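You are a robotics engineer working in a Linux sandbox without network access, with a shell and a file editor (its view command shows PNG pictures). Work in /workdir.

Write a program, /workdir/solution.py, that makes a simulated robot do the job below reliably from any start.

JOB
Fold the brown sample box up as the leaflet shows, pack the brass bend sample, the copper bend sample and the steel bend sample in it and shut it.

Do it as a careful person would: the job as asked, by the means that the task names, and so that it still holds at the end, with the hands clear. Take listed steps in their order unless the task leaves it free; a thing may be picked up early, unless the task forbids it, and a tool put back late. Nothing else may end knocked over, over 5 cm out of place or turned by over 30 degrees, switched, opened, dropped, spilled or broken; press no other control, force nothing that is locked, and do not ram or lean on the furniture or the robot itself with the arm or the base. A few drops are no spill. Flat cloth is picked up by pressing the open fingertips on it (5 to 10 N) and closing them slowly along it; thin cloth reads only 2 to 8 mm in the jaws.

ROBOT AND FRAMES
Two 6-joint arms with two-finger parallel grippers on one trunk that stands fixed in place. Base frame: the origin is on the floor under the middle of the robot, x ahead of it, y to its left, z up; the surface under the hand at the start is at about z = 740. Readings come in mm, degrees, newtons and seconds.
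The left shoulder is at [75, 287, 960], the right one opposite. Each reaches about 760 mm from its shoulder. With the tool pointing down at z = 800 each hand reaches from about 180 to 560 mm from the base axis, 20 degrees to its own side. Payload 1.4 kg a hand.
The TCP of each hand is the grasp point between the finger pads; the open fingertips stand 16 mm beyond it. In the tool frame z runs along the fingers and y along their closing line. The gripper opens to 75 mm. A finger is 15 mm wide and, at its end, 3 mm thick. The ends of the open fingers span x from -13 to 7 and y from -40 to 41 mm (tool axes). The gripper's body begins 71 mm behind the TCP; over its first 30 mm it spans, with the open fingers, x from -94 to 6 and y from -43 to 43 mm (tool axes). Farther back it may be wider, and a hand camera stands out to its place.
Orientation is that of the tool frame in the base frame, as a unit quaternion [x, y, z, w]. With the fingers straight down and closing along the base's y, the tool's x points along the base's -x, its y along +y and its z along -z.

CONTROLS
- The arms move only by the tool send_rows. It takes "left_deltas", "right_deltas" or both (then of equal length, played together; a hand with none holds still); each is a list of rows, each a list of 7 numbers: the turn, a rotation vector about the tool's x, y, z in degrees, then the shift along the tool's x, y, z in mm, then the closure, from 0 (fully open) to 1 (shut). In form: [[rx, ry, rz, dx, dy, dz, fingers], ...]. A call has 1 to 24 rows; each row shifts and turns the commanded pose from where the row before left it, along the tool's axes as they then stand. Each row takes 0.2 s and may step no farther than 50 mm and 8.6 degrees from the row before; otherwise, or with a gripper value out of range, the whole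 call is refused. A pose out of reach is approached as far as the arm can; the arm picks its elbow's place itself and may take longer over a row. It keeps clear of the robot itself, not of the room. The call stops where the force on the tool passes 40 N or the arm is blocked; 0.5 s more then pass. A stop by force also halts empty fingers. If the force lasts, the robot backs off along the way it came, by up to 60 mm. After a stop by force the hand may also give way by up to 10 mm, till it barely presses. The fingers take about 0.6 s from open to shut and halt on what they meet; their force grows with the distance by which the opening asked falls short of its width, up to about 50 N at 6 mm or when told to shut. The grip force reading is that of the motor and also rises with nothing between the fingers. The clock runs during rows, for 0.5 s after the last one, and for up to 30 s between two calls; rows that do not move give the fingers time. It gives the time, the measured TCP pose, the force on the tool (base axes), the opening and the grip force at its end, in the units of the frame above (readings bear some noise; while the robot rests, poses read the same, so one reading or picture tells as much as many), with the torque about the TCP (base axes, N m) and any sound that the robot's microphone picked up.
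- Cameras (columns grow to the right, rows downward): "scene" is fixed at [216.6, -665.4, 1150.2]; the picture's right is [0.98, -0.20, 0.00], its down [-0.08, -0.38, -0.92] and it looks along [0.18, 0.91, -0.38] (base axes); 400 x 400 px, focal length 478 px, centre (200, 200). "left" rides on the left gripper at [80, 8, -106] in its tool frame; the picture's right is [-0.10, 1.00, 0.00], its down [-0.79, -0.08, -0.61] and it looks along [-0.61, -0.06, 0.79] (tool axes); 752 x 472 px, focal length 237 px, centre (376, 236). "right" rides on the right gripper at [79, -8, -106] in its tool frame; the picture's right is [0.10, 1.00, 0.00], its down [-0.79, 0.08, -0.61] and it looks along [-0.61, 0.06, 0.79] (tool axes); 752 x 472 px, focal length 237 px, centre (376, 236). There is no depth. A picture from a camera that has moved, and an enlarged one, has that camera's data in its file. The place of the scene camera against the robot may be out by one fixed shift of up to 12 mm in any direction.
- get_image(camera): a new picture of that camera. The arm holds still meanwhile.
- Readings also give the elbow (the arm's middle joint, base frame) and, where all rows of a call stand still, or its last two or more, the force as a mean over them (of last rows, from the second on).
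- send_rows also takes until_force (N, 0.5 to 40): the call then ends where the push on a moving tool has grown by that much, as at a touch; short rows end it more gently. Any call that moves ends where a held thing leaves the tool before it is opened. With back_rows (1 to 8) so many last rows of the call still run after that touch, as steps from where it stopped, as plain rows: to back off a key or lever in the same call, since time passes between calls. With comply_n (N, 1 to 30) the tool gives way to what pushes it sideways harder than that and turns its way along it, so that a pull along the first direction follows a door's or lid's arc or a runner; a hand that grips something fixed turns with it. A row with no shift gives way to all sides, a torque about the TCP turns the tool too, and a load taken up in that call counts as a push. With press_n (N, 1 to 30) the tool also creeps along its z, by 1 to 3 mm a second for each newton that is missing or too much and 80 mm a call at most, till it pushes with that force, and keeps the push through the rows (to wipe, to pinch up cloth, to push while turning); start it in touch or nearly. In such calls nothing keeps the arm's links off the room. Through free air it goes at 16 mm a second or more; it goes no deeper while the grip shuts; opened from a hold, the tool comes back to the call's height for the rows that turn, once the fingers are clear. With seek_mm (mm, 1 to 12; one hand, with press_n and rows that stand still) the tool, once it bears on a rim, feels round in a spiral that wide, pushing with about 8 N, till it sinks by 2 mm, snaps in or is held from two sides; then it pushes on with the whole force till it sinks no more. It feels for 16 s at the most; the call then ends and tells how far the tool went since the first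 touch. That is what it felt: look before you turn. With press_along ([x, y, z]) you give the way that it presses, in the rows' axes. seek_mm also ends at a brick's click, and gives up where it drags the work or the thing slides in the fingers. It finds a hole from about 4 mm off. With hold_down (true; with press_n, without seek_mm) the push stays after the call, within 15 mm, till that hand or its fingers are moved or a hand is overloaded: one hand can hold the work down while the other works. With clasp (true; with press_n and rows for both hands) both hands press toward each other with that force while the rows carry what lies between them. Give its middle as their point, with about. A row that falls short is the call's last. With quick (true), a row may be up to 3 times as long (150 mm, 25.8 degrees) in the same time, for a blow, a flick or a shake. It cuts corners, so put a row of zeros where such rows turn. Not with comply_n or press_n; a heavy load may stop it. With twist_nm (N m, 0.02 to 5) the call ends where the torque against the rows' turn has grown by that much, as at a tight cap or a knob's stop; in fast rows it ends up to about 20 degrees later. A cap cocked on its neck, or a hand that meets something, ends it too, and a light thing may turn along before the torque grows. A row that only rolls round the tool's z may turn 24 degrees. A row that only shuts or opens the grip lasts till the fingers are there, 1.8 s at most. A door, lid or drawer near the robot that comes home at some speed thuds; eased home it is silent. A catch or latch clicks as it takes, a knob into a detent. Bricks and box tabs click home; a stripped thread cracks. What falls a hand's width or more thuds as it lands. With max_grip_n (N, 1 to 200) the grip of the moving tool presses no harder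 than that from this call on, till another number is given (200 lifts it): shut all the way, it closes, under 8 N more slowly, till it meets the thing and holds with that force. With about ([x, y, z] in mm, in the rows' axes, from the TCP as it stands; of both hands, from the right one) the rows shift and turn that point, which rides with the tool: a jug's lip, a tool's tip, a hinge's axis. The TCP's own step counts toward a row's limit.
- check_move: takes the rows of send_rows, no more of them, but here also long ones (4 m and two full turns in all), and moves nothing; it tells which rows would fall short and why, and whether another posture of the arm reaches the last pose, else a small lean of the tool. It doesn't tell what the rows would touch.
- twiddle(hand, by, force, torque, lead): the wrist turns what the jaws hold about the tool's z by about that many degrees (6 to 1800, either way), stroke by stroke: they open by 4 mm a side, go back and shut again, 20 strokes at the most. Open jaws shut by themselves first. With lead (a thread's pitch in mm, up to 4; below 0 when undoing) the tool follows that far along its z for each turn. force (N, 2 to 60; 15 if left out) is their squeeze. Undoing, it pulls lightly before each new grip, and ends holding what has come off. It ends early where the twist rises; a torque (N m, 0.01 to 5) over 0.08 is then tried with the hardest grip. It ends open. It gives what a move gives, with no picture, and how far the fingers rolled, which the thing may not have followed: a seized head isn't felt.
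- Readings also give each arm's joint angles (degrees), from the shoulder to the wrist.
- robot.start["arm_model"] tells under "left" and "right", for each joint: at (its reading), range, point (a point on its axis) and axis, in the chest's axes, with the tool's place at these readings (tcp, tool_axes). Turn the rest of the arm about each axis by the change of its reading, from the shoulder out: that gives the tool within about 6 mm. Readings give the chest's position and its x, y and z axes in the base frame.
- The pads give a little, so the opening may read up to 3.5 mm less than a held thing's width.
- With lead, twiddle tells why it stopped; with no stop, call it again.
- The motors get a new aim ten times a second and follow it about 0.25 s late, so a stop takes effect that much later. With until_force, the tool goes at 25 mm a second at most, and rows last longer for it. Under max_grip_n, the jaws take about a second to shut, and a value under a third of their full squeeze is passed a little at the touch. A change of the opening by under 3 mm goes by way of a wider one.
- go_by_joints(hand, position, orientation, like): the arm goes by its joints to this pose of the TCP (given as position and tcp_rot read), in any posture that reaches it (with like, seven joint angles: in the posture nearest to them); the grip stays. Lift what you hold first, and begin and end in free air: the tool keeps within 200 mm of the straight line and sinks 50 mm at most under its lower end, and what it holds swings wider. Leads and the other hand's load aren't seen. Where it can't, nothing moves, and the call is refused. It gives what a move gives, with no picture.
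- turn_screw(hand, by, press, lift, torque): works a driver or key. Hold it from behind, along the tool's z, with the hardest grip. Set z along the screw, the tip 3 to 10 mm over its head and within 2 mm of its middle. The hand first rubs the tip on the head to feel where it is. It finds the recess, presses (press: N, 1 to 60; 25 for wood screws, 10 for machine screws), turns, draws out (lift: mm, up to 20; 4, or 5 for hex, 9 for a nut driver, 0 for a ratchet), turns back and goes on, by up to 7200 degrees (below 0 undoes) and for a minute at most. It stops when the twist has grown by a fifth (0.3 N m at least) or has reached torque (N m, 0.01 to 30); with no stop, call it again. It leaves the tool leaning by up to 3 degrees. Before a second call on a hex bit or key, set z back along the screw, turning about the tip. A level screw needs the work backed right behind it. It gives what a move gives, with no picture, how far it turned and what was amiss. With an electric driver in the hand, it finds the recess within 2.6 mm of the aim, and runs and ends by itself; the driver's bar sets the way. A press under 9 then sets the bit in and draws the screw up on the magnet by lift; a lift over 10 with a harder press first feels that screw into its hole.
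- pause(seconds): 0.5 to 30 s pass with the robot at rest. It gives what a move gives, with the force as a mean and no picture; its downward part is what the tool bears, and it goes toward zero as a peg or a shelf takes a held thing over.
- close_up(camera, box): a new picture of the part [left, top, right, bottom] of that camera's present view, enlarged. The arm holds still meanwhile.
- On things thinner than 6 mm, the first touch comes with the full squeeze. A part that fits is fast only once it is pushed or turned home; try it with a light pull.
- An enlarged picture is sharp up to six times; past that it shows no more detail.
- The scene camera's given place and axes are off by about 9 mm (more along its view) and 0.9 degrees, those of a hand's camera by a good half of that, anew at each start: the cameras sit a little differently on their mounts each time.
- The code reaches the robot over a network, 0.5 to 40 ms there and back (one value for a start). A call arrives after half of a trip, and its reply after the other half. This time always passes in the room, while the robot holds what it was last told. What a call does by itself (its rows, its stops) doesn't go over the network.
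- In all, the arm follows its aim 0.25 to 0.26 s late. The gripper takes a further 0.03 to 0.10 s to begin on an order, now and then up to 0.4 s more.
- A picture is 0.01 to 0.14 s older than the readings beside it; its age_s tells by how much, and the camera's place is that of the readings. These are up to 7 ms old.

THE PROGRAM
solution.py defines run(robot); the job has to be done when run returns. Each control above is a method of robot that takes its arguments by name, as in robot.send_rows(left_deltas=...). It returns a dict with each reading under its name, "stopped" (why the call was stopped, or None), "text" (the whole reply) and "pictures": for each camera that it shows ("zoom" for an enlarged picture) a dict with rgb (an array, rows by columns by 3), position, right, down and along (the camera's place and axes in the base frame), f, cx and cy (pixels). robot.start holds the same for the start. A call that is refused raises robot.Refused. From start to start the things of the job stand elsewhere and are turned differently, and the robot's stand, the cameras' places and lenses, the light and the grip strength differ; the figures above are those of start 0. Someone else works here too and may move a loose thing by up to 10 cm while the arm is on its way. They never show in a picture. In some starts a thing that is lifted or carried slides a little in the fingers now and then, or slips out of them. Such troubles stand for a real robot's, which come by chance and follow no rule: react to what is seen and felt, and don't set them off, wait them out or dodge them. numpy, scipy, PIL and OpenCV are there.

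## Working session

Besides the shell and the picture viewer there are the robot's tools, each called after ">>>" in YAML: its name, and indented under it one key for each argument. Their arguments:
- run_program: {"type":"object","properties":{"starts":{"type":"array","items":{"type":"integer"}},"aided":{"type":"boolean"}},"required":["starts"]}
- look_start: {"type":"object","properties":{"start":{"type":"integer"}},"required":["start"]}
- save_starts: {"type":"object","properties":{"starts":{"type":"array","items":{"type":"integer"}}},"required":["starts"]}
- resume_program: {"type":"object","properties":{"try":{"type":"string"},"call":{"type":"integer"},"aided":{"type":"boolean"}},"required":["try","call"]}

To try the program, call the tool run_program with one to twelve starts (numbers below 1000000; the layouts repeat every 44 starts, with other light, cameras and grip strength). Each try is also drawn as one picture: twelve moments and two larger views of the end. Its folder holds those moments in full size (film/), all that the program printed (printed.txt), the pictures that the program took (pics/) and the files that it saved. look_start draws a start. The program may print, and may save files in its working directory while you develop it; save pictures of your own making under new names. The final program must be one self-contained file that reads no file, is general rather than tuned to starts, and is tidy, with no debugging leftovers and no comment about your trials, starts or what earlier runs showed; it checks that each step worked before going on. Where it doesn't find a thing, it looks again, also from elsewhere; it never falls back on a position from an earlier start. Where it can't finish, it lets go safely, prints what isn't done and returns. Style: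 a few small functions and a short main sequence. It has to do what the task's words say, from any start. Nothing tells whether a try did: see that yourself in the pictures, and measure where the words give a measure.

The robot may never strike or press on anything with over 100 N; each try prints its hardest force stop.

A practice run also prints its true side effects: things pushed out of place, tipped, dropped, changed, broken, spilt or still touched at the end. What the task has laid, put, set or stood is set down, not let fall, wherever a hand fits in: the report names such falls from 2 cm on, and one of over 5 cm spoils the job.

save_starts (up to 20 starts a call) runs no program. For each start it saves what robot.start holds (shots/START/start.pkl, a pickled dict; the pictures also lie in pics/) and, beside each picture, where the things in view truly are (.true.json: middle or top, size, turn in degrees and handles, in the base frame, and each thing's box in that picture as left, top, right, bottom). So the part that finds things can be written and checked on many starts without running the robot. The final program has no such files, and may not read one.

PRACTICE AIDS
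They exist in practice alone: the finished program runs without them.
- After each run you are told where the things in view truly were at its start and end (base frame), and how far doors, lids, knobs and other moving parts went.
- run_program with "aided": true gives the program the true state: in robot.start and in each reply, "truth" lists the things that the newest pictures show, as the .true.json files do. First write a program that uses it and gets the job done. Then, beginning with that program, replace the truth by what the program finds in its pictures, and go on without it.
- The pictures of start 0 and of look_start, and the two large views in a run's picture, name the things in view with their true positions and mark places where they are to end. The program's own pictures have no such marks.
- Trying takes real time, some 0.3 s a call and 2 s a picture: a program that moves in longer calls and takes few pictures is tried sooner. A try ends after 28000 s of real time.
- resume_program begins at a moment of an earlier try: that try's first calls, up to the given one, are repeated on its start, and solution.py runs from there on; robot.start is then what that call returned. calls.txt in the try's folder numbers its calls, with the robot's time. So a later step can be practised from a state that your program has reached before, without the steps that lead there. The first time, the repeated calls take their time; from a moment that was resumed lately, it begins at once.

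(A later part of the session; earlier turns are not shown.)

```bash
cd /workdir; cat src/a_geom.py src/b_box.py
```

```text
"""Fold the sample box as its leaflet shows, pack the three bend samples and shut it.

Box frame: origin under the middle of the base, u across the box, v toward the lid, z up.
Lengths are in mm, forces in N, and angles in degrees except for the arms' joints.
"""
import math
import re

import cv2
import numpy as np
from scipy.ndimage import map_coordinates
from scipy.spatial.transform import Rotation

TABLE = 740.0
DOWN = np.diag([-1.0, 1.0, -1.0])
TIP = np.array([0.0, 0.0, 16.0])


class Trouble(Exception):
    """A step did not go as it should."""


# ---------------------------------------------------------------- geometry

def vec(*values):
    return np.array(values, float)


def sin(degrees):
    return math.sin(math.radians(degrees))


def cos(degrees):
    return math.cos(math.radians(degrees))


def rotv(v):
    angle = math.sqrt(np.dot(v, v))
    if angle < 1e-12:
        return np.eye(3)
    x, y, z = np.divide(v, angle)
    K = np.array([[0, -z, y], [z, 0, -x], [-y, x, 0]])
    return np.eye(3) + math.sin(angle) * K + (1 - math.cos(angle)) * K @ K


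def logr(R):
    return Rotation.from_matrix(R).as_rotvec()


def rot(x=0.0, y=0.0, z=0.0):
    return rotv(np.radians([x, y, z]))


def pose(R, p):
    T = np.eye(4)
    T[:3, :3], T[:3, 3] = R, p
    return T


def inv(T):
    return pose(T[:3, :3].T, -T[:3, :3].T @ T[:3, 3])


def at(T, points):
    return np.asarray(points, float) @ T[:3, :3].T + T[:3, 3]


def raised(T, height):
    return pose(np.eye(3), [0, 0, height]) @ T


def axes_pose(axes, p):
    U, _, V = np.linalg.svd(np.array(axes).T)
    return pose(U @ V, p)


def between(A, B, mm=30.0, degrees=7.0, pivot=TIP, least=1):
    """Evenly spaced poses after A up to B, on which the pivot goes straight."""
    turn = logr(A[:3, :3].T @ B[:3, :3])
    a, b = at(A, pivot), at(B, pivot)
    n = max(least, math.ceil(np.linalg.norm(b - a) / mm), math.ceil(np.degrees(np.linalg.norm(turn)) / degrees))
    turned = [(t, A[:3, :3] @ rotv(t * turn)) for t in np.arange(1, n + 1) / n]
    return [pose(R, a + t * (b - a) - R @ pivot) for t, R in turned]


# ---------------------------------------------------------------- the box

CARD = 3.0


def mirrored(outline):
    return [(-u, v) for u, v in reversed(outline)]


def whole(half):
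    return half + mirrored(half)


def strip(u, v0, v1):
    return whole([(u, v0), (u, v1)])


SIDE = [(79, -80.6), (130.4, -80.6), (130.4, 80.6), (79, 80.6)]
FRONT_EAR = [(82.5, -140), (118.5, -140), (128.5, -120), (128.5, -80.6), (82.5, -80.6)]
BACK_EAR = [(82.5, 80.6), (128.5, 80.6), (128.5, 118.5), (118.5, 138.5), (82.5, 138.5)]
WING = [(74.6, 140), (80, 140.5), (90, 145), (100, 155), (110, 172), (118, 188), (118, 269), (74.6, 285)]
INNER = [(27, -190.5), (28, -193.5), (59, -193.5), (60, -190.5), (74, -190.5), (77, -142)]
SLOT = [(25.5, -80), (62, -80), (62, -75), (25.5, -75)]

# name: the panel it hangs on, a point of its crease, the way it points when flat, its outline
PANELS = {
    'base': (None, (0, 0), (0, 1), strip(79, -84.2, 84.2)),
    'near side': ('base', (-79, 0), (-1, 0), mirrored(SIDE)),
    'far side': ('base', (79, 0), (1, 0), SIDE),
    'near front ear': ('near side', (-105.5, -80.6), (0, -1), mirrored(FRONT_EAR)),
    'far front ear': ('far side', (105.5, -80.6), (0, -1), FRONT_EAR),
    'near back ear': ('near side', (-105.5, 80.6), (0, 1), mirrored(BACK_EAR)),
    'far back ear': ('far side', (105.5, 80.6), (0, 1), BACK_EAR),
    'front wall': ('base', (0, -84.2), (0, -1), strip(80.5, -135.1, -84.2)),
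    'wall top': ('front wall', (0, -135.1), (0, -1), strip(77, -142, -135.1)),
    'inner wall': ('wall top', (0, -142), (0, -1), whole(INNER)),
    'back wall': ('base', (0, 84.2), (0, 1), strip(79, 84.2, 135.1)),
    'lid': ('back wall', (0, 135.1), (0, 1), strip(74.6, 135.1, 293.4)),
    'near wing': ('lid', (-74.6, 228), (-1, 0), mirrored(WING)),
    'far wing': ('lid', (74.6, 228), (1, 0), WING),
    'tuck': ('lid', (0, 293.4), (0, 1), whole([(70, 293.4), (58.5, 335)])),
}
NAMES = list(PANELS)


def panel_map():
    """Which panel lies at each quarter mm of the flat blank, counted from 1."""
    labels = np.zeros((2200, 1120), np.uint8)
    shapes = [(k + 1, panel[3]) for k, panel in enumerate(PANELS.values())]
    for label, outline in shapes + [(0, SLOT), (0, mirrored(SLOT))]:
        cv2.fillPoly(labels, [np.round((np.array(outline) + (140, 200)) * 4).astype(np.int32)], label)
    return labels


def rim_points(step=5.0):
    """Points on both faces along all edges: place, direction of the edge, panel."""
    rows = []
    shapes = [(k, panel[3]) for k, panel in enumerate(PANELS.values())]
    for k, outline in shapes + [(0, SLOT), (0, mirrored(SLOT))]:
        for a, b in zip(np.array(outline, float), np.roll(outline, -1, 0)):
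            length = np.linalg.norm(b - a)
            count = int((length - 2) / step)
            for t in (np.arange(count) + 0.5) / max(count, 1):
                rows += [[*(a + t * (b - a)), z, *(b - a) / length, 0, k] for z in (0, CARD)]
    rows = np.array(rows)
    return rows[:, :3], rows[:, 3:6], rows[:, 6].astype(int)


LABELS = panel_map()
RIM, RIM_WAY, RIM_PANEL = rim_points()


def crease(name):
    """A point on a panel's crease and the axis that folds it up, on the flat blank."""
    _, (u, v), (du, dv), _ = PANELS[name]
    return vec(u, v, CARD / 2), vec(dv, -du, 0)


def folded(angles):
    """The pose of each panel in the box frame."""
    poses = [np.eye(4)]
    for name, angle in zip(NAMES[1:], angles[1:]):
        point, axis = crease(name)
        R = rotv(axis * math.radians(angle))
        poses.append(poses[NAMES.index(PANELS[name][0])] @ pose(R, point - R @ point))
    return np.array(poses)


def carries(name, other):
    return other is not None and (other == name or carries(name, PANELS[other][0]))


CARRIES = np.array([[carries(a, b) for b in NAMES] for a in NAMES])


def box_frame(place):
    return pose(rot(z=place[2]), [place[0], place[1], TABLE])


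# ---------------------------------------------------------------- pictures

class Picture:
    """A camera picture, its colours evened out by the green of the table."""

    def __init__(self, data):
        self.f, self.centre = data['f'], vec(data['cx'], data['cy']) - 0.5
        self.given = axes_pose([data['right'], data['down'], data['along']], data['position'])
        rgb = cv2.GaussianBlur(data['rgb'].astype(np.float32), (0, 0), 0.7) + 1
        table = rgb[(rgb[..., 1] > 1.12 * rgb[..., 0]) & (rgb[..., 1] > rgb[..., 2]) & (rgb[..., 1] > 60)]
        if len(table) > 2000:
            rgb *= (vec(0.76, 1, 0.86) / np.median(table / table[:, 1:2], 0)).astype(np.float32)
        self.rgb = rgb
        red, green, blue = np.moveaxis(rgb, 2, 0)
        self.card = (red > 1.08 * green) & (red < 1.5 * green) & (blue < 0.87 * green) & (blue > 0.52 * green) & (red > 40)
        self.table = (red < 0.9 * green) & (blue < green) & (green > 32)
        self.redness = red - green

    def pixels(self, points):
        return self.centre + self.f * points[..., :2] / np.maximum(points[..., 2:], 1e-3)

    def rays(self, pixels):
        return np.concatenate([(pixels - self.centre) / self.f, np.ones_like(pixels[..., :1])], -1)

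    def read(self, layer, pixels, order=0):
        return map_coordinates(layer, [pixels[..., 1], pixels[..., 0]], order=order)


def covered(poses, rays):
    """Which rays from the camera meet a panel; the panels' poses are in the camera's frame."""
    hit = np.zeros(len(rays), bool)
    for k, T in enumerate(poses):
        eye, ways = inv(T)[:3, 3], rays @ T[:3, :3]
        for z in (0, CARD / 2, CARD):
            depth = (z - eye[2]) / (ways[:, 2] + 1e-12)
            cell = np.clip((eye[:2] + depth[:, None] * ways[:, :2] + (140.1, 200.1)) * 4, 0, (1119, 2199)).astype(int)
            hit |= (depth > 0) & (LABELS[cell[:, 1], cell[:, 0]] == k + 1)
    return hit


def rim_in(poses, which):
    T = poses[RIM_PANEL[which]]
    return np.einsum('nij,nj->ni', T[:, :3, :3], RIM[which]) + T[:, :3, 3]


def silhouette(picture, poses, panels):
    """The rim points of these panels that bound the box in a picture, their pixels and outward normals."""
    which = np.nonzero(panels[RIM_PANEL])[0]
    points = rim_in(poses, which)
    pixels = picture.pixels(points)
    way = picture.pixels(points + np.einsum('nij,nj->ni', poses[RIM_PANEL[which], :3, :3], RIM_WAY[which])) - pixels
    normals = way[:, ::-1] * (1, -1) / (np.linalg.norm(way, axis=1)[:, None] + 1e-9)
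    inside = (points[:, 2] > 30) & (pixels > 4).all(1) & (pixels < np.array(picture.card.shape[::-1]) - 5).all(1)
    which, pixels, normals = which[inside], pixels[inside], normals[inside]
    step = normals * (0.35 * picture.f / points[inside, 2:])
    ahead, behind = (covered(poses, picture.rays(pixels + way * step)) for way in (1, -1))
    normals[ahead] *= -1
    keep = (ahead != behind) & ~covered(poses, picture.rays(pixels + 4.5 * normals))
    return which[keep], pixels[keep], normals[keep]


def find_edges(picture, pixels, normals, reach):
    """How far along each normal the nearest edge from card to table lies, or nan."""
    offsets = np.arange(-reach - 3, reach + 3.1, 0.5)
    line = pixels[:, None] + normals[:, None] * offsets[:, None]
    card, table = (picture.read(layer.view(np.uint8), line) > 0 for layer in (picture.card, picture.table))
    redness = picture.read(picture.redness, line, 1)
    fall = redness[:, 3:-9] + redness[:, 4:-8] - redness[:, 8:-4] - redness[:, 9:-3]
    score = fall * ((card[:, :-12] | card[:, 2:-10]) & (table[:, 12:] | table[:, 10:-2]))
    best = (score * (1 - 0.4 * abs(offsets[6:-6]) / reach)).argmax(1).clip(2, fall.shape[1] - 3)
    near = best[:, None] + np.arange(-2, 3)
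    best = np.take_along_axis(near, np.take_along_axis(fall, near, 1).argmax(1)[:, None], 1)[:, 0].clip(1, fall.shape[1] - 2)
    before, peak, after = (fall[np.arange(len(best)), best + k] for k in (-1, 0, 1))
    shift = np.clip(0.5 * (after - before) / np.maximum(2 * peak - before - after, 1e-3), -1, 1)
    return np.where(score.max(1, initial=0) > 15, offsets[6:-6][best] + 0.5 * shift, np.nan)
```

```bash
cd /workdir; cat src/c_arm.py src/d_rig.py
```

```text
# ---------------------------------------------------------------- the arms

JOINTS = [0, 1, 3, 4, 5, 6]
STIFFNESS = vec(80, 80, 80, 10, 10, 10) * 1000
# An arm's errors: joint offsets, sag, shift and tilt of its base, shift and turn of its camera, play.
ARM_ERROR = np.r_[np.zeros(6), -0.4, -0.1, -2, -2.5, np.zeros(17)]
ARM_DOUBT = np.r_[1, 1.5, 1.5, 2.5, 2, 3, 0.5, 0.5, 0.7, 1, 10, 5, 6, 0.5, 1, 5, 5, 5, 0.6, 0.6, 0.6, [0.12] * 6]
FINGERTIPS = np.array([[6, -39.4, 16], [6, 39.4, 16]])


class Chain:
    """The kinematics of an arm as its motors read it."""

    def __init__(self, model, chest):
        self.zero, self.limits = (np.radians(np.array(model[key])[JOINTS]) for key in ('at', 'range'))
        self.points = np.array(model['point'])[JOINTS] + chest
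        self.axes = np.array(model['axis'])[JOINTS]
        self.axes /= np.linalg.norm(self.axes, axis=1)[:, None]
        self.tool = axes_pose(model['tool_axes'], np.array(model['tcp']) + chest)

    def links(self, q):
        """The tool's pose, and a point and the axis of each joint."""
        R, shift, points, axes = np.eye(3), np.zeros(3), [], []
        for point, axis, angle in zip(self.points, self.axes, q - self.zero):
            points.append(R @ point + shift)
            axes.append(R @ axis)
            R = R @ rotv(axis * angle)
            shift = points[-1] - R @ point
        return pose(R, shift) @ self.tool, np.array(points), np.array(axes)

    def forward(self, q):
        return self.links(q)[0]

    def levers(self, q, point):
        """How a point of the tool moves with each joint."""
        T, points, axes = self.links(q)
        return np.cross(axes, at(T, point) - points)

    def inverse(self, goal, q):
        """Joint angles for a pose, and by how much they miss it."""
        for _ in range(40):
            T, points, axes = self.links(q)
            miss = np.r_[goal[:3, 3] - T[:3, 3], 200 * logr(goal[:3, :3] @ T[:3, :3].T)]
            if miss @ miss < 0.01:
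                break
            J = np.vstack([np.cross(axes, T[:3, 3] - points).T, 200 * axes.T])
            step = np.linalg.solve(J.T @ J + 25 * np.eye(6), J.T @ miss)
            q = np.clip(q + step * min(1, 0.4 / abs(step).max()), *self.limits.T)
        return q, np.linalg.norm(miss)


class Arm:
    """An arm with soft joints: where it really is, and what to order so that it goes and pushes as wanted."""

    def __init__(self, start, name, slots, state):
        self.name, self.slots, self.state = name, slots, state
        self.chain = Chain(start['arm_model'][name], vec(0, 0, 960))
        self.take(start)
        self.mount = inv(self.reading) @ Picture(start['pictures'][name]).given
        self.ordered, self.aim, self.goal = self.reading, self.q, self.pose
        self.lead, self.bias = np.zeros(6), np.zeros(6)
        self.opening, self.push, self.point = 75.0, np.zeros(3), TIP
        self.brightest = 0

    def take(self, reply):
        name = self.name
        self.reading = pose(Rotation.from_quat(reply[name + '_tcp_rot']).as_matrix(), reply[name + '_position'])
        self.q = self.chain.inverse(self.reading, np.radians(np.array(reply[name + '_joint angles'])[JOINTS]))[0]
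        self.gap, self.grip = reply[name + '_finger_gap'], reply[name + '_gripper_force']

    def load(self, q):
        return self.chain.levers(q, (-44, 0, -100))[:, 2] / 300

    def real(self, q, error=None):
        error = self.state[self.slots] if error is None else error
        T = self.chain.forward(q + np.radians(error[:6] + error[21:] + np.r_[0, error[6:10], 0] * self.load(q)))
        base, R = self.chain.points[0], rot(*error[13:15])
        return pose(R, base + error[10:13] - R @ base) @ T

    @property
    def pose(self):
        return self.real(self.q)

    def lens(self, error):
        return self.mount @ pose(rot(*error[18:21]), error[15:18])

    def view(self, error):
        return self.real(self.q, error) @ self.lens(error)

    def solve(self, goal, q):
        for _ in range(2):
            q, miss = self.chain.inverse(goal @ inv(self.real(q)) @ self.chain.forward(q), q)
        return q, miss

    def order(self):
        """The pose to order: ahead of the aim by the joints' friction and by what the push needs."""
        load = abs(self.load(self.aim))
        friction = np.radians([0.22, 0.35 + 0.6 * load[1], 0.45 + 0.25 * load[2], 0.65, 0.6, 0.6])
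        q = self.aim + self.lead * friction + self.bias + self.chain.levers(self.aim, self.point) @ self.push / STIFFNESS
        return self.chain.forward(np.clip(q, self.chain.limits[:, 0] + 0.02, self.chain.limits[:, 1] - 0.02))

    def head_for(self, goal):
        q, miss = self.solve(goal, self.aim)
        if miss > 8:
            raise Trouble(f'the {self.name} hand cannot reach')
        self.lead = np.clip(self.lead + (q - self.aim) / math.radians(0.25), -1, 1)
        self.aim, self.goal = q, goal

    def easy(self, goal):
        """Whether a pose lies well within the joints' ranges."""
        q, miss = self.solve(goal, np.radians([0, 40, 90, 40, 90, 0]))
        q = np.degrees(q)
        return miss < 1 and q[2] > 35 and abs(q[3]) < 80 and abs(q[5]) < 110

    def leaned(self, goal):
        """The pose, leaned about the fingertips as far as is needed to reach it."""
        tip = at(goal, TIP)
        axis = np.cross(tip - self.chain.points[0], [0, 0, 1])
        for angle in np.radians(np.arange(0, 70, 5)):
            R = rotv(axis / np.linalg.norm(axis) * angle) @ goal[:3, :3]
            if self.easy(pose(R, tip - R @ TIP)):
                return pose(R, tip - R @ TIP)
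        raise Trouble(f'the {self.name} hand cannot reach')


class SceneCamera:
    name = 'scene'

    def __init__(self, start, slots):
        self.slots, self.picture = slots, Picture(start['pictures']['scene'])

    def view(self, error):
        return self.picture.given @ pose(rot(*error[3:]), error[:3])


# ---------------------------------------------------------------- the robot and what it knows

PLACE, ANGLES = np.arange(60, 63), np.arange(63, 63 + len(NAMES))
PLAY = np.r_[21:27, 48:54]


class Rig:
    """The robot, with one joint estimate of its own errors and of the box's place and folds."""

    def __init__(self, robot):
        self.robot = robot
        self.state = np.r_[ARM_ERROR, ARM_ERROR, np.zeros(9 + len(NAMES))]
        self.cov = np.diag(np.r_[ARM_DOUBT, ARM_DOUBT, [10] * 3, [1] * 3, 15, 15, 4, [0.1] * len(NAMES)] ** 2)
        self.left = Arm(robot.start, 'left', np.arange(27), self.state)
        self.right = Arm(robot.start, 'right', np.arange(27, 54), self.state)
        self.scene = SceneCamera(robot.start, np.arange(54, 60))

    @property
    def box(self):
        return box_frame(self.state[PLACE])

    def angle(self, name):
        return self.state[ANGLES[NAMES.index(name)]]

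    def forget(self, slots, value, doubt):
        self.state[slots] = value
        self.cov[slots, :] = self.cov[:, slots] = 0
        self.cov[slots, slots] = np.square(doubt)

    def expect(self, name, angle, doubt):
        self.forget(ANGLES[NAMES.index(name)], angle, doubt)

    def loosen(self, mm, degrees):
        self.cov[PLACE, PLACE] += np.square([mm, mm, degrees])

    def tool(self, place, yaw=0.0, roll=0.0, pitch=0.0, point=TIP):
        """The tool pose that has a point of the tool at a place in the box frame."""
        R = rot(z=yaw) @ DOWN @ rot(x=roll) @ rot(y=pitch)
        return self.box @ pose(R, np.array(place, float) - R @ point)

    def where(self, arm):
        return at(inv(self.box) @ arm.pose, arm.point)

    def picture(self, eye, window=None):
        if window is None:
            return Picture(self.robot.get_image(camera=eye.name)['pictures'][eye.name])
        return Picture(self.robot.close_up(camera=eye.name, box=window)['pictures']['zoom'])

    def send(self, orders, **options):
        """Sends lists of (pose, opening) to the arms, after asking whether they can follow."""
        first, count = 0, max(len(rows) for rows in orders.values())
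        while first < count:
            call, ends, last = {}, {}, min(count, first + 24)
            for arm, rows in orders.items():
                T, deltas = arm.ordered, []
                for k in range(first, last):
                    target, opening = rows[min(k, len(rows) - 1)]
                    step = inv(T) @ target
                    turn, shift = logr(step[:3, :3]), step[:3, 3]
                    part = 1 / max(1, np.linalg.norm(turn) / math.radians(8.5), np.linalg.norm(shift) / 49)
                    deltas.append(np.r_[np.degrees(turn * part), shift * part, np.clip(1 - opening / 75, 0, 1)].tolist())
                    T = T @ pose(rotv(turn * part), shift * part)
                call[arm.name + '_deltas'], ends[arm] = deltas, T
            verdict = self.robot.check_move(**call)['text']
            if 'short' in verdict:
                raise Trouble(verdict[:200])
            reply = self.robot.send_rows(**call, **options)
            stop = reply['stopped']
            for arm in (self.left, self.right):
                arm.take(reply)
                if arm in ends:
                    arm.ordered = arm.reading if stop else ends[arm]
            if stop and 'left the tool' not in stop:
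                raise Trouble(stop)
            first = first + int(re.search(r'row (\d+)', stop).group(1)) - 1 if stop else last

    def play(self, paths, hold=0, **options):
        """Moves arms along paths. A step is a pose, or a pose with new push, point or opening."""
        orders = {}
        for arm, path in paths.items():
            rows = []
            for step in path:
                goal, changes = step if isinstance(step, tuple) else (step, {})
                vars(arm).update(changes)
                arm.head_for(goal)
                rows.append((arm.order(), arm.opening))
            orders[arm] = rows + rows[-1:] * hold
        self.send(orders, **options)

    def go(self, arm, goal, mm=30, degrees=7, hold=0, **options):
        self.play({arm: between(arm.goal, goal, mm, degrees)}, hold, **options)

    def ramp(self, arm, goals, force):
        """A path on which the push changes evenly to a force given in the box frame."""
        change = self.box[:3, :3] @ force - arm.push
        return [(goal, dict(push=arm.push + change * (k + 1) / len(goals))) for k, goal in enumerate(goals)]

    def press(self, arm, force, goal=None, mm=3, rows=4, hold=1):
        goals = between(arm.goal, arm.goal if goal is None else goal, mm, 3, arm.point, rows)
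        self.play({arm: self.ramp(arm, goals, force)}, hold)

    def settle(self, arm, tolerance=1.0, tries=2):
        """Takes up what friction has left between the tool and its goal."""
        for _ in range(tries):
            if np.linalg.norm(at(arm.pose, arm.point) - at(arm.goal, arm.point)) < tolerance:
                return
            miss = arm.aim - arm.q
            off = abs(miss) > math.radians(0.08)
            short = off & (miss * arm.lead > 0)
            arm.bias = np.clip(arm.bias + 0.8 * miss * short, -0.02, 0.02)
            arm.lead = np.where(off & ~short, np.sign(miss), arm.lead)
            self.send({arm: [(arm.order(), arm.opening)] * 2})

    def land(self, arm, goal, force):
        """Sets the tool down by position and only then builds up a push, which would drive it aside in the air."""
        self.go(arm, raised(goal, 9), hold=2)
        self.settle(arm, 1.5)
        self.go(arm, raised(goal, -5), mm=3.5, hold=1)
        self.press(arm, force, goal, rows=5)

    def feel(self, arm, goal):
        """How much higher than a pose the tool really meets what lies under it."""
        self.go(arm, raised(goal, 10), mm=15, hold=2)
        self.settle(arm, 1.5)
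        self.go(arm, raised(goal, -9), mm=3, hold=2)
        return (at(arm.pose, arm.point) - at(goal, arm.point))[2]

    def lift(self, arm, height):
        if arm.push.any():
            self.press(arm, np.zeros(3), hold=0)
        self.go(arm, raised(arm.goal, height), mm=15)


# ---------------------------------------------------------------- seeing the box

def seen_from(eye, state):
    return inv(eye.view(state[eye.slots])) @ box_frame(state[PLACE])


def edge_slopes(rig, eye, picture, which, normals):
    """How far each rim point moves along its normal with each number of the state."""
    view = seen_from(eye, rig.state)
    poses = view @ folded(rig.state[ANGLES])
    points = rim_in(poses, which)
    pull = np.c_[normals, -(normals * points[:, :2]).sum(1) / points[:, 2]] * picture.f / points[:, 2:]
    slopes = np.zeros((len(which), len(rig.state)))
    for slot in np.r_[eye.slots, PLACE]:
        nudged = rig.state.copy()
        nudged[slot] += 0.01
        slopes[:, slot] = ((at(seen_from(eye, nudged) @ inv(view), points) - points) * pull).sum(1) / 0.01
    for k, name in enumerate(NAMES[1:], 1):
        point, axis = crease(name)
        swing = np.cross(poses[k, :3, :3] @ axis, points - at(poses[k], point))
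        slopes[:, ANGLES[k]] = np.radians((swing * pull).sum(1)) * CARRIES[k, RIM_PANEL[which]]
    return slopes


def best_angle(rig, eye, picture, name, low, likely, high):
    """The fold of a panel at which most of the box's outline lies on edges in the picture."""
    view, angles, k = seen_from(eye, rig.state), rig.state[ANGLES], NAMES.index(name)
    tried, scores = np.arange(low, high + 1, 1.5), []
    for angles[k] in tried:
        _, pixels, normals = silhouette(picture, view @ folded(angles), CARRIES[k])
        offsets = find_edges(picture, pixels, normals, 3)
        on_table = picture.read(picture.table.view(np.uint8), pixels - 3 * normals)
        scores.append(np.nansum(1 / (1 + offsets ** 2)) - 0.5 * on_table.sum() - 0.04 * abs(angles[k] - likely))
    return tried[np.argmax(scores)]


def fit_box(rig, eye, picture, ranges=None, reaches=(12, 8, 5, 3, 2)):
    """Fits the whole estimate to a picture; ranges gives the least, likely and most of uncertain folds.

    Returns the number of outline points that then lie on an edge, and of those that miss.
    """
    ranges = ranges or {}
    rig.forget(PLAY, 0, ARM_DOUBT[-1])
    for name, (_, likely, _) in ranges.items():
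        rig.expect(name, likely, 8)
    prior, firmness = rig.state.copy(), np.linalg.inv(rig.cov)
    panels = ~CARRIES[[NAMES.index(name) for name in ranges]].any(0)
    for reach in reaches:
        if reach == 3:
            for name, limits in ranges.items():
                slot = ANGLES[NAMES.index(name)]
                prior[slot] = rig.state[slot] = best_angle(rig, eye, picture, name, *limits)
            panels[:] = True
        which, pixels, normals = silhouette(picture, seen_from(eye, rig.state) @ folded(rig.state[ANGLES]), panels)
        offsets = find_edges(picture, pixels, normals, reach)
        found = np.isfinite(offsets)
        slopes, change = edge_slopes(rig, eye, picture, which[found], normals[found]), np.zeros(len(prior))
        for _ in range(4):
            misses = offsets[found] - slopes @ change
            weighed = slopes.T / (1 + (misses / (0.3 + reach / 6)) ** 2) / 1.2 ** 2
            total = firmness + weighed @ slopes
            change += np.linalg.solve(total, weighed @ misses - firmness @ (rig.state + change - prior))
        rig.state += change
    rig.cov = np.linalg.inv(total)
    rig.forget(PLAY, 0, ARM_DOUBT[-1])
    astray = picture.read(picture.table.view(np.uint8), pixels - 3 * normals) | picture.read(picture.card.view(np.uint8), pixels + 3 * normals)
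    return int((abs(misses) < 1.2).sum()), int((astray[~found] > 0).sum())


def search_box(rig, eye, picture, shifts, turns):
    """Takes the place, among shifts and turns of the present one, at which the outline fits the picture best."""
    view, place = inv(eye.view(rig.state[eye.slots])), rig.state[PLACE]
    poses = folded(rig.state[ANGLES])
    grid = np.mgrid[-150:151:14, -210:351:14, 3:4].reshape(3, -1).T.astype(float)
    cells = np.clip((grid[:, :2] + (140, 200)) * 4, 0, (1119, 2199)).astype(int)
    labels = LABELS[cells[:, 1], cells[:, 0]].astype(int)
    T = poses[labels[labels > 0] - 1]
    points = np.einsum('nij,nj->ni', T[:, :3, :3], grid[labels > 0]) + T[:, :3, 3]
    worth = cv2.GaussianBlur(picture.card - picture.table.astype(np.float32), (0, 0), 2)
    offsets = np.array([(x, y, 0) for x in shifts[0] for y in shifts[1]], float)
    scores = [picture.read(worth, picture.pixels(at(view, at(box_frame(place + (0, 0, turn)), points) + offsets[:, None]))).sum(1)
              for turn in turns]
    turn, offset = np.unravel_index(np.argmax(scores), np.shape(scores))
    rig.state[PLACE] = place + offsets[offset] + (0, 0, turns[turn])


def find_fingertips(brightest, guesses):
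    """The pixels of both open fingertips in the brightest of several pictures, where only the fingers are dark."""
    tips = []
    for corner in guesses.astype(int) - (30, 25):
        patch = cv2.resize(brightest[corner[1]:corner[1] + 60, corner[0]:corner[0] + 60], None, fx=5, fy=5, interpolation=cv2.INTER_CUBIC)
        level = (np.percentile(patch[-40:], 15) + np.percentile(patch[:100], 30)) / 2
        for _ in range(2):
            labels = cv2.connectedComponents((patch < level).astype(np.uint8))[1]
            rows, columns = np.nonzero(labels == np.bincount(labels[-1], minlength=2)[1:].argmax() + 1)
            top = rows.min()
            column = int(round(columns[rows < top + 8].mean()))
            level = (np.median(patch[top + 25:top + 35, column - 3:column + 4])
                     + np.median(patch[max(0, top - 25):max(1, top - 12), column - 10:column + 11])) / 2
        tips.append(corner + vec(column + 0.5, top) / 5 - 0.5)
    return np.array(tips)


def fit_fingertips(rig, arm, picture):
    """Finds how the hand's camera sits, from where it shows the fingertips."""
    def expected(state):
        return picture.pixels(at(inv(arm.lens(state[arm.slots])), FINGERTIPS)).ravel()

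    misses = find_fingertips(arm.brightest, expected(rig.state).reshape(2, 2)).ravel() - expected(rig.state)
    slopes = np.array([expected(rig.state + nudge) - expected(rig.state) for nudge in np.eye(len(rig.state)) * 0.01]).T / 0.01
    gain = rig.cov @ slopes.T @ np.linalg.inv(slopes @ rig.cov @ slopes.T + np.eye(4) * 0.4 ** 2)
    rig.state += gain @ misses
    rig.cov -= gain @ slopes @ rig.cov
```

```bash
cd /workdir; cat src/e_steps.py
```

```text
# ---------------------------------------------------------------- steps

def look(rig, arm, goal=None, ranges=None):
    """Takes a picture, from a new pose if one is given, and fits the estimate to it."""
    if goal is not None:
        rig.go(arm, goal, hold=2)
    picture = rig.picture(arm)
    if arm.gap > 73:
        arm.brightest = np.maximum(arm.brightest, picture.rgb[..., :2].max(2))
    state, cov = rig.state.copy(), rig.cov.copy()
    good, bad = fit_box(rig, arm, picture, ranges)
    if good < 3 * bad + 20:
        rig.state[:], rig.cov = state, cov
        search_box(rig, arm, picture, [np.arange(-120, 121, 8)] * 2, np.arange(-40, 41, 4))
        rig.forget(PLACE, rig.state[PLACE], (15, 15, 5))
        good, bad = fit_box(rig, arm, picture, ranges, (20, 12, 8, 5, 3, 2))
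    return picture


def park(rig, arm):
    way = 1 if arm is rig.left else -1
    rig.go(arm, pose(DOWN, [300, 330 * way, 950]), mm=40)


def find_box(rig):
    picture = Picture(rig.robot.start['pictures']['left'])
    rig.state[PLACE] = (400, 120, 15)
    search_box(rig, rig.left, picture, (np.arange(-200, 201, 16), np.arange(-250, 251, 16)), np.arange(-90, 91, 6))
    for eye in (rig.left, rig.right):
        fit_box(rig, eye, Picture(rig.robot.start['pictures'][eye.name]), reaches=(20, 12, 8, 5, 3, 2))


# place of the fingertips, yaw, roll and pitch
VIEWS = {'left': [((-20, 0, 130), 0, 0, 10), ((-20, 60, 70), -90, 15, 0), ((20, 40, 70), -90, -20, -10),
                  ((0, 230, 70), -80, 0, 0), ((0, 200, 70), 0, -15, 10)],
         'right': [((0, -60, 120), 10, 0, 0), ((-20, -60, 60), 70, -15, 0), ((20, -40, 60), 0, -35, 5),
                   ((20, -110, 60), 0, 15, -10), ((-30, -60, 70), -40, -10, 0)]}


def calibrate(rig, arm):
    """Learns an arm's errors from pictures of the blank."""
    for place, *turns in VIEWS[arm.name]:
        picture = look(rig, arm, arm.leaned(rig.tool(place, *turns)))
    fit_fingertips(rig, arm, picture)


def drag(rig, arm, target):
    """Slides the blank under two pressed fingertips."""
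    grip = arm.leaned(rig.tool((0, 0, CARD), -60))
    rig.go(arm, raised(grip, 35))
    rig.land(arm, grip, (0, 0, -12))
    way = rig.box[:2, :2].T @ (target - rig.state[PLACE])[:2]
    rig.press(arm, np.r_[6 * way / max(np.linalg.norm(way), 20), -12])
    rig.go(arm, box_frame(target) @ inv(rig.box) @ grip, mm=6, degrees=2, hold=2)
    rig.state[PLACE] = target
    rig.loosen(20, 8)
    rig.lift(arm, 30)
    look(rig, arm, arm.leaned(rig.tool((-10, 60, 110), -60)))


# flap: its width, and the tool's yaw for bending it
FLAPS = {'near side': (51.4, -90), 'far side': (51.4, -90), 'near wing': (43.4, -90), 'far wing': (43.4, -90),
         'tuck': (41.6, 0), 'inner wall': (48.5, 0)}


def flap(name):
    """A flap's width, the tool's yaw, a point of the crease, the way out, and which finger is the inner one."""
    width, yaw = FLAPS[name]
    _, hinge, outward, _ = PANELS[name]
    return width, yaw, vec(*hinge, 0), vec(*outward, 0), -np.sign(np.dot(outward, (-sin(yaw), cos(yaw))))


def look_at_flap(rig, arm, name, limits):
    _, yaw, hinge, outward, _ = flap(name)
    arm.point, arm.opening = TIP, 75
    rig.loosen(4, 2)
    view = hinge - 40 * outward - 40 * vec(cos(yaw), sin(yaw), 0) + (0, 0, 85)
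    look(rig, arm, rig.tool(view, yaw), {name: limits})


def pinch(rig, arm, name):
    """Gives a flat flap its first bend with one hand.

    The inner fingertip stands on the card inside the crease, the outer finger closes on the flap's edge,
    and the hand rolls about the inner tip. The crease keeps a part of the bend.
    """
    width, yaw, hinge, outward, inner = flap(name)
    start = max(rig.angle(name), 0)
    anchor = hinge - outward * (71.5 - width * cos(start) - 1.5 * sin(start)) + (0, 0, CARD)

    def step(roll, gap, opening):
        point = vec(0, inner * (gap / 2 + 2.5), 16)
        return rig.tool(anchor, yaw, inner * roll, 0, point), dict(point=point, opening=opening)

    roll, most = -2.3 if start < 6 else -1.0, 32 if name == 'inner wall' else 24
    goal, changes = step(roll, 75, 75)
    vars(arm).update(changes)
    rig.go(arm, raised(goal, 75))
    rig.land(arm, goal, (0, 0, -22))
    rig.press(arm, outward * (2 * outward[0] - 2) + (0, 0, -22), rows=2, hold=0)
    note('pinch', rig, arm, name, 'land')
    rig.play({arm: [step(roll, 72, 63), step(roll, 69, 63)]}, 1, max_grip_n=13)
    note('pinch', rig, arm, name, 'shut')
    gap = arm.gap
    rig.play({arm: [step(r, gap - 2, gap - 6 - 4 * (k // 2)) for k, r in enumerate(np.linspace(roll, most, 7)[1:])]}, max_grip_n=12)
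    note('pinch', rig, arm, name, '')
    rig.play({arm: [step(most * t, min(arm.gap + 2 * (1 - t) * (75 - arm.gap), 75), 75) for t in np.linspace(1, 0, 7)[1:]]})
    rig.lift(arm, 20 + width * sin(start + 20))
    look_at_flap(rig, arm, name, (0, start, start + 30))
    note('pinch', rig, arm, name, 'end')


def hold(rig, arm, place):
    """Presses the card down with the shut fingers, leaning away from the other hand."""
    arm.opening, arm.point = 0, TIP
    goal = rig.tool((*place, CARD), 0, 30 if arm is rig.left else -30, -5)
    rig.go(arm, raised(goal, 85), max_grip_n=20)
    rig.land(arm, goal, (0, 0, -16))


def release(rig, arm):
    rig.lift(arm, 85)
    arm.opening = 75


def sweep(rig, arm, holder, name):
    """Folds a flap that has its first bend far over, with the flat face of the outer finger."""
    width, yaw, hinge, outward, inner = flap(name)
    start = rig.angle(name)
    arm.opening, arm.point = 75, vec(0, -inner * 37.5, 16)

    def step(angle, share=1.0, away=0.0):
        if angle < 90:
            out = width * cos(angle) + 1.5 * sin(angle)
            up = max(1, 1.5 + width * sin(angle) - np.interp(angle, [12, 40, 90], [11, 16, 11]))
            force = -outward * np.interp(angle, [40, 70, 90], [8.5, 6, 5.6]) + (0, 0, np.interp(angle, [12, 25, 35], [0, 1.2, 0]))
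        else:
            out, up = (width - 10.4) * cos(angle) + 1.5 * sin(angle), 1.5 + (width - 10.4) * sin(angle) - 1.5 * cos(angle)
            force = 5.6 * (-outward * sin(angle) + (0, 0, cos(angle)))
        place = hinge + outward * (out + away) + (0, 0, up) + (0, 25 if 'side' in name else 7 * abs(outward[0]), 0)
        return rig.tool(place, yaw, -3 * inner, -15 * abs(outward[0]), arm.point), dict(push=rig.box[:3, :3] @ force * share)

    goal = step(start, away=9)[0]
    rig.go(arm, raised(goal, 70))
    rig.go(arm, raised(goal, 12), mm=15, hold=1)
    rig.go(arm, goal, mm=4, hold=1)
    rig.settle(arm, 1.5)
    touch = [step(start, share, 9 * max(1 - 2 * share, 0)) for share in np.linspace(0, 1, 7)[1:]]
    rig.play({arm: touch, holder: rig.ramp(holder, [holder.goal] * 6, (5.5 + 1.5 * outward[0]) * outward + (0, 0, -16))})
    rig.play({arm: [step(angle) for angle in np.linspace(start, 65, 11)[1:]]}, 1)
    rep(rig, arm, 'half')
    rig.loosen(10, 4)
    look(rig, arm, ranges={name: (0, 65, 95)})
    print('  seen', rig.angle(name), rig.state[PLACE])
    reached = rig.angle(name)
    if reached > 40:
        over = [step(angle) for angle in np.linspace(reached, 145, 15)[1:]]
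        rig.play({arm: over, holder: rig.ramp(holder, [holder.goal] * 14, (3.5 + 1.5 * outward[0]) * outward + (0, 0, -16))}, 1)
        reached = 145
    rep(rig, arm, 'over')
    back = [step(angle, max(0, 1 - (reached - angle) / 45), 0.08 * (reached - angle)) for angle in np.linspace(reached, 0.4 * reached, 11)[1:]]
    rig.play({arm: back, holder: rig.ramp(holder, [holder.goal] * 10, (0, 0, -16))})
    rig.lift(arm, 55)


def fold_ear(rig, arm, name, most):
    """Leads an ear round its upright crease with the shut fingertips, which touch it near its free end only."""
    k, (side, (u, v), _, _) = NAMES.index(name), PANELS[name]
    arm.opening, arm.point = 0, TIP

    def step(angle, force):
        angles = rig.state[ANGLES]
        angles[k], angles[NAMES.index(side)] = angle, min(rig.angle(side) + 10, 90)
        T = folded(angles)[k]
        place = at(T, (np.sign(u) * 102, v + np.sign(v) * 47, -5))
        way = np.sign(v)
        if u < 0:
            goal = rig.tool(place, -80 * way, way * np.interp(angle, [0, 140], [-22, 8]), -36)
        else:
            goal = rig.tool(place, 0, 45 * way, np.interp(angle, [0, 140], [8, -28]))
        return goal, dict(push=rig.box[:3, :3] @ T[:3, 2] * force)

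    start = rig.angle(name) - 25
    goal = step(start, 0)[0]
    rig.go(arm, raised(goal, 65), max_grip_n=20)
    rig.go(arm, goal, mm=12)
    rig.play({arm: [step(angle, 2) for angle in np.linspace(start, most, 21)[1:]]}, 1)
    rep(rig, arm, 'ear')
    rig.play({arm: [step(angle, 0) for angle in np.linspace(most, 45, 9)[1:]]})
    rig.lift(arm, 60)


def on_arc(centre, radius, angle, force, dip=0):
    """Where a fingertip stands behind a panel that swings up toward the lid, and how it pushes."""
    way = vec(0, sin(angle), cos(angle))
    return vec(0, centre[0] - radius * cos(angle), centre[1] + radius * sin(angle)) - 1.5 * way, force * vec(0, sin(angle + dip), cos(angle + dip))


def scoop_front(rig, arm):
    """Slips a fingertip under the slightly raised front edge and bends the front wall half up."""
    arm.opening, arm.point = 75, vec(0, -37.5, 16)

    def step(place, force, roll=-55):
        return rig.tool(place, 0, roll, 0, arm.point), dict(push=rig.box[:3, :3] @ force)

    goal = step((0, -205, 2), np.zeros(3))[0]
    rig.go(arm, raised(goal, 70))
    height = 3.2 + rig.feel(arm, goal)
    rep(rig, arm, 'felt')
    rig.go(arm, step((0, -203, height), np.zeros(3))[0], mm=3, hold=2)
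    rig.settle(arm, 0.7, 3)
    rep(rig, arm, 'front')
    rig.play({arm: [step((0, v, height), np.zeros(3), -55) for v in np.linspace(-203, -184, 6)[1:]]}, 1)
    rep(rig, arm, 'under')
    for part in np.split(np.linspace(0, 72, 13)[1:], 2):
        rig.play({arm: [step(*on_arc((-84.2, height + 1.5), 99 - angle / 8, angle, min(2.5, angle / 5)), -55 + angle / 4) for angle in part]})
        rep(rig, arm, 'up')
    rig.play({arm: [step(*on_arc((-84.2, 3), 90 + max(0, 50 - angle), angle, 0), -55 + angle / 4) for angle in np.linspace(72, 15, 8)[1:]]})
    rig.lift(arm, 70)


def stand_side(rig, arm, name):
    """Holds the base down with the inner fingertip and closes the outer finger until the side stands upright."""
    _, yaw, _, outward, inner = flap(name)

    def step(gap):
        point = vec(6, inner * (gap / 2 + 1.2), 16)
        return rig.tool(70 * outward + (0, 30 + 15 * outward[0], CARD), yaw, 2 * inner, -26, point), dict(point=point, opening=gap)

    goal, changes = step(52)
    vars(arm).update(changes)
    rig.go(arm, raised(goal, 75), hold=1)
    rig.land(arm, goal, (0, 0, -15))
    rig.play({arm: [step(gap) for gap in np.linspace(52, 4, 9)[1:]]}, 2, max_grip_n=8)
    rep(rig, arm, 'stood')


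def free_side(rig, arm):
    """Opens the fingers about the inner tip and lifts them off."""
    inner, path = np.sign(arm.point[1]), []
    for gap in (16, 28, 40, 52):
        point = vec(6, inner * (gap / 2 + 1.2), 16)
        path.append((pose(arm.goal[:3, :3], at(arm.goal, arm.point - point)), dict(point=point, opening=gap)))
    rig.play({arm: path})
    rig.lift(arm, 75)


def front_step(rig, place, force, roll, gap):
    point = vec(0, gap / 2 + 1.2, 16)
    return rig.tool(place - vec(15, 0, 0), 0, roll, -10, point), dict(point=point, opening=gap, push=rig.box[:3, :3] @ force)


def raise_front(rig, arm):
    """Pushes the front wall up against the ears and leads the inner wall over them until it is nearly level."""
    start = max(rig.angle('front wall') - 4, 4)
    goal, changes = front_step(rig, *on_arc((-84.2, 1.5), 122, start, 0), -43, 0)
    vars(arm).update(changes)
    rig.go(arm, raised(goal, 60), max_grip_n=30)
    rig.go(arm, goal, mm=12)
    under = [front_step(rig, *on_arc((-84.2, 1.5), radius, start, 0), -43, 0) for radius in (110, 98, 88, 88)]
    up = [front_step(rig, *on_arc((-84.2, 1.5), 87, start + (98 - start) * t, min(2.5, 12 * t), 35), -43, min(54, 100 * t))
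          for t in np.linspace(0, 1, 13)[1:]]
    rig.play({arm: under + up})
    rep(rig, arm, 'up')
    for part in np.split(np.linspace(0, 1, 13)[1:], 3):
        rig.play({arm: [front_step(rig, *on_arc((-84.2, 52.4), 38, 110 + 62 * t, min(6.5, 2.5 + 16 * t), 15), -43, 54) for t in part]})
        rep(rig, arm, 'over')


def lock_front(rig, arm):
    """Pinches the inner wall down against the front wall until its tabs snap into their slots."""
    path = []
    for angle in np.linspace(172, 270, 13)[1:]:
        place, force = on_arc((-77.3, 52.4), 31, angle, 8)
        _, across, up = place - (0, -86, 22)
        path.append(front_step(rig, place, force * (0, 0, 1), -math.degrees(math.atan2(up, across)), math.hypot(across, up) - 1.2))
    for k in range(0, 12, 3):
        rig.play({arm: path[k:k + 3]}, max_grip_n=30)
        rep(rig, arm, 'down')
    arm.opening = 0
    rig.play({arm: [arm.goal] * 4}, max_grip_n=50)
    rep(rig, arm, 'shut')
    rig.picture(rig.left)
    arm.opening = 30
    rig.play({arm: [arm.goal] * 3})
    rig.lift(arm, 70)
    rep(rig, arm, 'free')
```

```bash
cd /workdir; ls runs/055_start13 runs/055_start13/film runs/055_start13/pics; cat runs/055_start13/printed.txt; cat dev/pm.py; cat dev/mk2; cat dev/mock2.py
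```

```text
runs/055_start13:
both.ck
calls.txt
film
film.png
level.ck
log.pkl
pics
printed.txt
rolled.ck
solution.py

runs/055_start13/film:
00_403s.png
01_403s.png
02_425s.png
03_425s.png
04_425s.png
05_448s.png
06_448s.png
07_474s.png
08_474s.png
09_474s.png
10_478s.png
11_478s.png

runs/055_start13/pics:
547_right.json
547_right.png
571_right.json
571_right.png
584_left.json
584_left.png
591_left.json
591_left.png
607_left.json
607_left.png
620_left.json
620_left.png
640_zoom.json
640_zoom.png
422 stood l -78,18,1 F2,-1,-14 g12/2 NS=88 FS=63 NFE=73 FFE=64 FW=16 WT=5 IW=6 NW=18 FW=16 T=14
  look right (90, 58) [ 0.5 -1.1  0.1] [379.6 121.6  -7.8]
  look right (14, 110) [-19.2  -1.6   0.5] [396.2 102.8 -24. ]
[396.2 102.8 -24. ]
434 up r -16,-77,83 F-0,3,-0 g54/0 NS=91 FW=4
435 over r -18,-73,62 F1,2,-0 g54/0 
437 over r -20,-78,39 F1,4,-2 g54/0 
438 over r -20,-75,34 F2,8,-14 g54/0 NFE=70 FW=-0
CKPT level 530
442 off l -90,3,78 F0,0,1 g52/0 NS=73
454 stood l 63,43,1 F-4,0,-14 g16/1 FS=80
CKPT both 552
456 down r -20,-69,23 F0,1,-5 g43/0 FS=87
457 down r -19,-74,13 F1,3,-3 g39/0 
458 down r -15,-72,15 F1,4,-1 g22/0 NFE=67 FW=9
459 down r -13,-75,23 F1,4,-2 g9/0 NS=71 NFE=74
!! 460.8 [('stopped', 'stopped in row 4 (left hand): the held thing left the tool; the commanded pose is now the measured one'), ('stopped in row 4 (left hand)', 'the held thing left the tool; the commanded pose is now the measured one')]
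462 shut r -26,-63,25 F3,4,0 g2/52 NFE=84
!! 462.7 [('stopped', 'stopped in row 2 (left hand): the held thing left the tool; the commanded pose is now the measured one'), ('stopped in row 2 (left hand)', 'the held thing left the tool; the commanded pose is now the measured one')]
467 free r -15,-75,87 F1,0,1 g30/0 NFE=70
474 off l 88,41,115 F0,-0,2 g52/0 FS=73
CKPT rolled 584
# usage: pm.py RUN [indices] [cols] [overlay]  -> /tmp/m.png
import sys,glob,pickle
for f in sorted(glob.glob('/workdir/src/[a-d]_*.py')): exec(open(f).read())
sys.path.insert(0,'/workdir/dev'); from mont import mont
def load(tag):
    d=sorted(glob.glob('/workdir/runs/'+('' if tag=='-' else tag)+'*'))[-1]
    D=pickle.load(open(d+'/log.pkl','rb')); return D['start'],D['log']
def pic(e):
    p=dict(e['pic']); p['rgb']=cv2.imdecode(p['rgb'],1); return p
def restore(start,e):
    class Rb: pass
    Rb.start=start; rig=Rig(Rb); rig.state[:]=e['state']
    if 'cov' in e: rig.cov=e['cov'].astype(float)
    for h in(rig.left,rig.right): h.take(e['r'])
    return rig
def overlay(rig,eye,P,im,k=2):
    im=cv2.resize(im,None,fx=k,fy=k,interpolation=cv2.INTER_CUBIC)
    poses=seen_from(eye,rig.state)@folded(rig.state[ANGLES])
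    for T,pn in zip(poses,PANELS.values()):
        X=at(T,np.c_[np.array(pn[3],float),np.full(len(pn[3]),1.5)])
        if (X[:,2]>10).all(): cv2.polylines(im,[np.round((P.pixels(X)+.5)*k*8).astype(np.int32)],True,(255,0,255),1,cv2.LINE_AA,3)
    return im
if __name__=='__main__':
    start,L=load(sys.argv[1]); I=[i for i,e in enumerate(L) if 'pic' in e]; a=sys.argv[2:]
    N=list(range(len(I)))
    if a and a[0]: N=[N[i] for i in eval('np.r_['+a[0]+']') if -len(N)<=i<len(N)]
    cols=int(a[1]) if len(a)>1 else 3; ims=[]
    for n in N:
        e=L[I[n]]; p=pic(e); im=p['rgb']
        if len(a)>2 and e['opt']['camera']!='scene':
            nx=dict(e); nx['state']=L[min(I[n]+1,len(L)-1)]['state']; rig=restore(start,nx); im=overlay(rig,getattr(rig,e['opt']['camera']),Picture(p),im)
        ims.append(im)
    mont(ims,cols=cols,w=1500//cols,labels=['%d %s %.0f'%(n,L[I[n]]['opt']['camera'],L[I[n]]['r']['clock']) for n in N])
cd /workdir; cat src/[a-y]_*.py dev/hooks.py dev/$1.py > solution.py; python3 -m py_compile solution.py; [ -n "$2" ] && python3 dev/mock2.py $2 | cut -c1-200 | head -${3:-15}
import sys,pickle,json,numpy as np,os
os.chdir('/tmp')
G={}; exec(open('/workdir/solution.py').read(),G); globals().update({k:v for k,v in G.items() if not k.startswith('__')})
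s=sys.argv[1]; st=pickle.load(open(f'/workdir/shots/{s}/start.pkl','rb'))
SPH=np.load('/workdir/dev/spheres.npy'); WORST={}
def watch(m):
    import traceback
    fn='>'.join([f.name for f in traceback.extract_stack() if f.name not in('<module>','run','guarded','job','call','send','play','go','send_rows','watch','land','press','lift')])
    a=at(m.T['left'],SPH[:,:3]); b=at(m.T['right'],SPH[:,:3]*(1,-1,1))
    vals={'arms':(np.linalg.norm(a[:,None]-b,axis=2)-SPH[:,3][:,None]-SPH[:,3]).min()}
    for h,sg in(('left',1),('right',-1)):
        c=at(m.T[h],(80,8*sg,-106)); t=at(m.T[h],[(0,y*(m.r[h+'_finger_gap']/2+3),16) for y in(1,-1)])
        vals['body '+h]=min(max(c[0]-197,c[2]-872),max(t[:,0].min()-175,t[:,2].min()-855))
        q=np.array(m.r[h+'_joint angles'])[JOINTS]; lim=np.degrees(m.ch[h].limits); g=np.minimum(q-lim[:,0],lim[:,1]-q); g[2]=min(g[2],167-q[2]); vals['J%d '%(g.argmin()+1)+h]=g.min()*3
    for k,v in vals.items():
        if v<20: WORST[fn+' '+k]=min(WORST.get(fn+' '+k,99),round(v/(3 if k[0]=='J' else 1)))
class M:
    Refused=Exception
    def __init__(s): s.start=st; s.r={k:v for k,v in st.items() if k in('stopped','clock') or k.startswith(('left_','right_'))}; s.ch={h:Chain(st['arm_model'][h],vec(0,0,960)) for h in('left','right')}; s.T={h:pose(Rotation.from_quat(st[h+'_tcp_rot']).as_matrix(),st[h+'_position']) for h in s.ch}
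    def check_move(s,**k): return dict(text='ok')
    def send_rows(s,**k):
        for n in range(max(len(v) for a,v in k.items() if 'deltas' in a)):
          watch(s)
          for h in s.ch:
            for row in k.get(h+'_deltas',[])[n:n+1]:
                s.T[h]=s.T[h]@pose(rotv(np.radians(row[:3])),row[3:6]); a=np.array(s.r[h+'_joint angles'],float)
                q,e=s.ch[h].inverse(s.T[h],np.radians(a[JOINTS])); a[JOINTS]=np.degrees(q); s.r[h+'_joint angles']=a
                s.r[h+'_position']=s.T[h][:3,3]; s.r[h+'_tcp_rot']=Rotation.from_matrix(s.T[h][:3,:3]).as_quat(); s.r[h+'_finger_gap']=75*(1-row[6]); s.r[h+'_gripper_force']=5
        s.r['clock']+=.5+.2*max(len(v) for n,v in k.items() if 'deltas' in n); return dict(s.r)
    def pause(s,seconds): return dict(s.r)
def look(rig,arm,goal=None,ranges=None):
    if goal is not None: rig.go(arm,goal,hold=2)
    for n,(a,m,b) in (ranges or {}).items(): rig.expect(n,max(m,15),1)
G['look']=look
for n in('fit_fingertips','peek'): G[n]=lambda *a,**k:None
Rig.picture=Rig.settle=lambda *a,**k:None
G['rep']=G['note']=lambda *a,**k:None
_begin=G['begin']
def begin(robot,*a):
    rig=_begin(robot,*a)
    for h in(rig.left,rig.right):
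        m.T[h.name]=h.ordered.copy(); q=np.zeros(7); q[JOINTS]=np.degrees(h.q); m.r[h.name+'_joint angles']=q; m.ch[h.name]=h.chain
        m.r[h.name+'_position']=h.reading[:3,3]; m.r[h.name+'_tcp_rot']=Rotation.from_matrix(h.reading[:3,:3]).as_quat(); m.r[h.name+'_finger_gap']=h.gap
    return rig
G['begin']=begin
m=M(); run(m); print('time',m.r['clock']); [print(k,v) for k,v in WORST.items()]
```

```bash
cd /workdir; python3 dev/pm.py 055 "0,1" 2 ov; python3 -c "
from PIL import Image
import glob
a=Image.open('/tmp/m.png'); print(a.size)
f=[Image.open(x) for x in sorted(glob.glob('runs/055_start13/film/*'))]; print(f[0].size)
"
```

```text
(1500, 470)
(640, 400)
```

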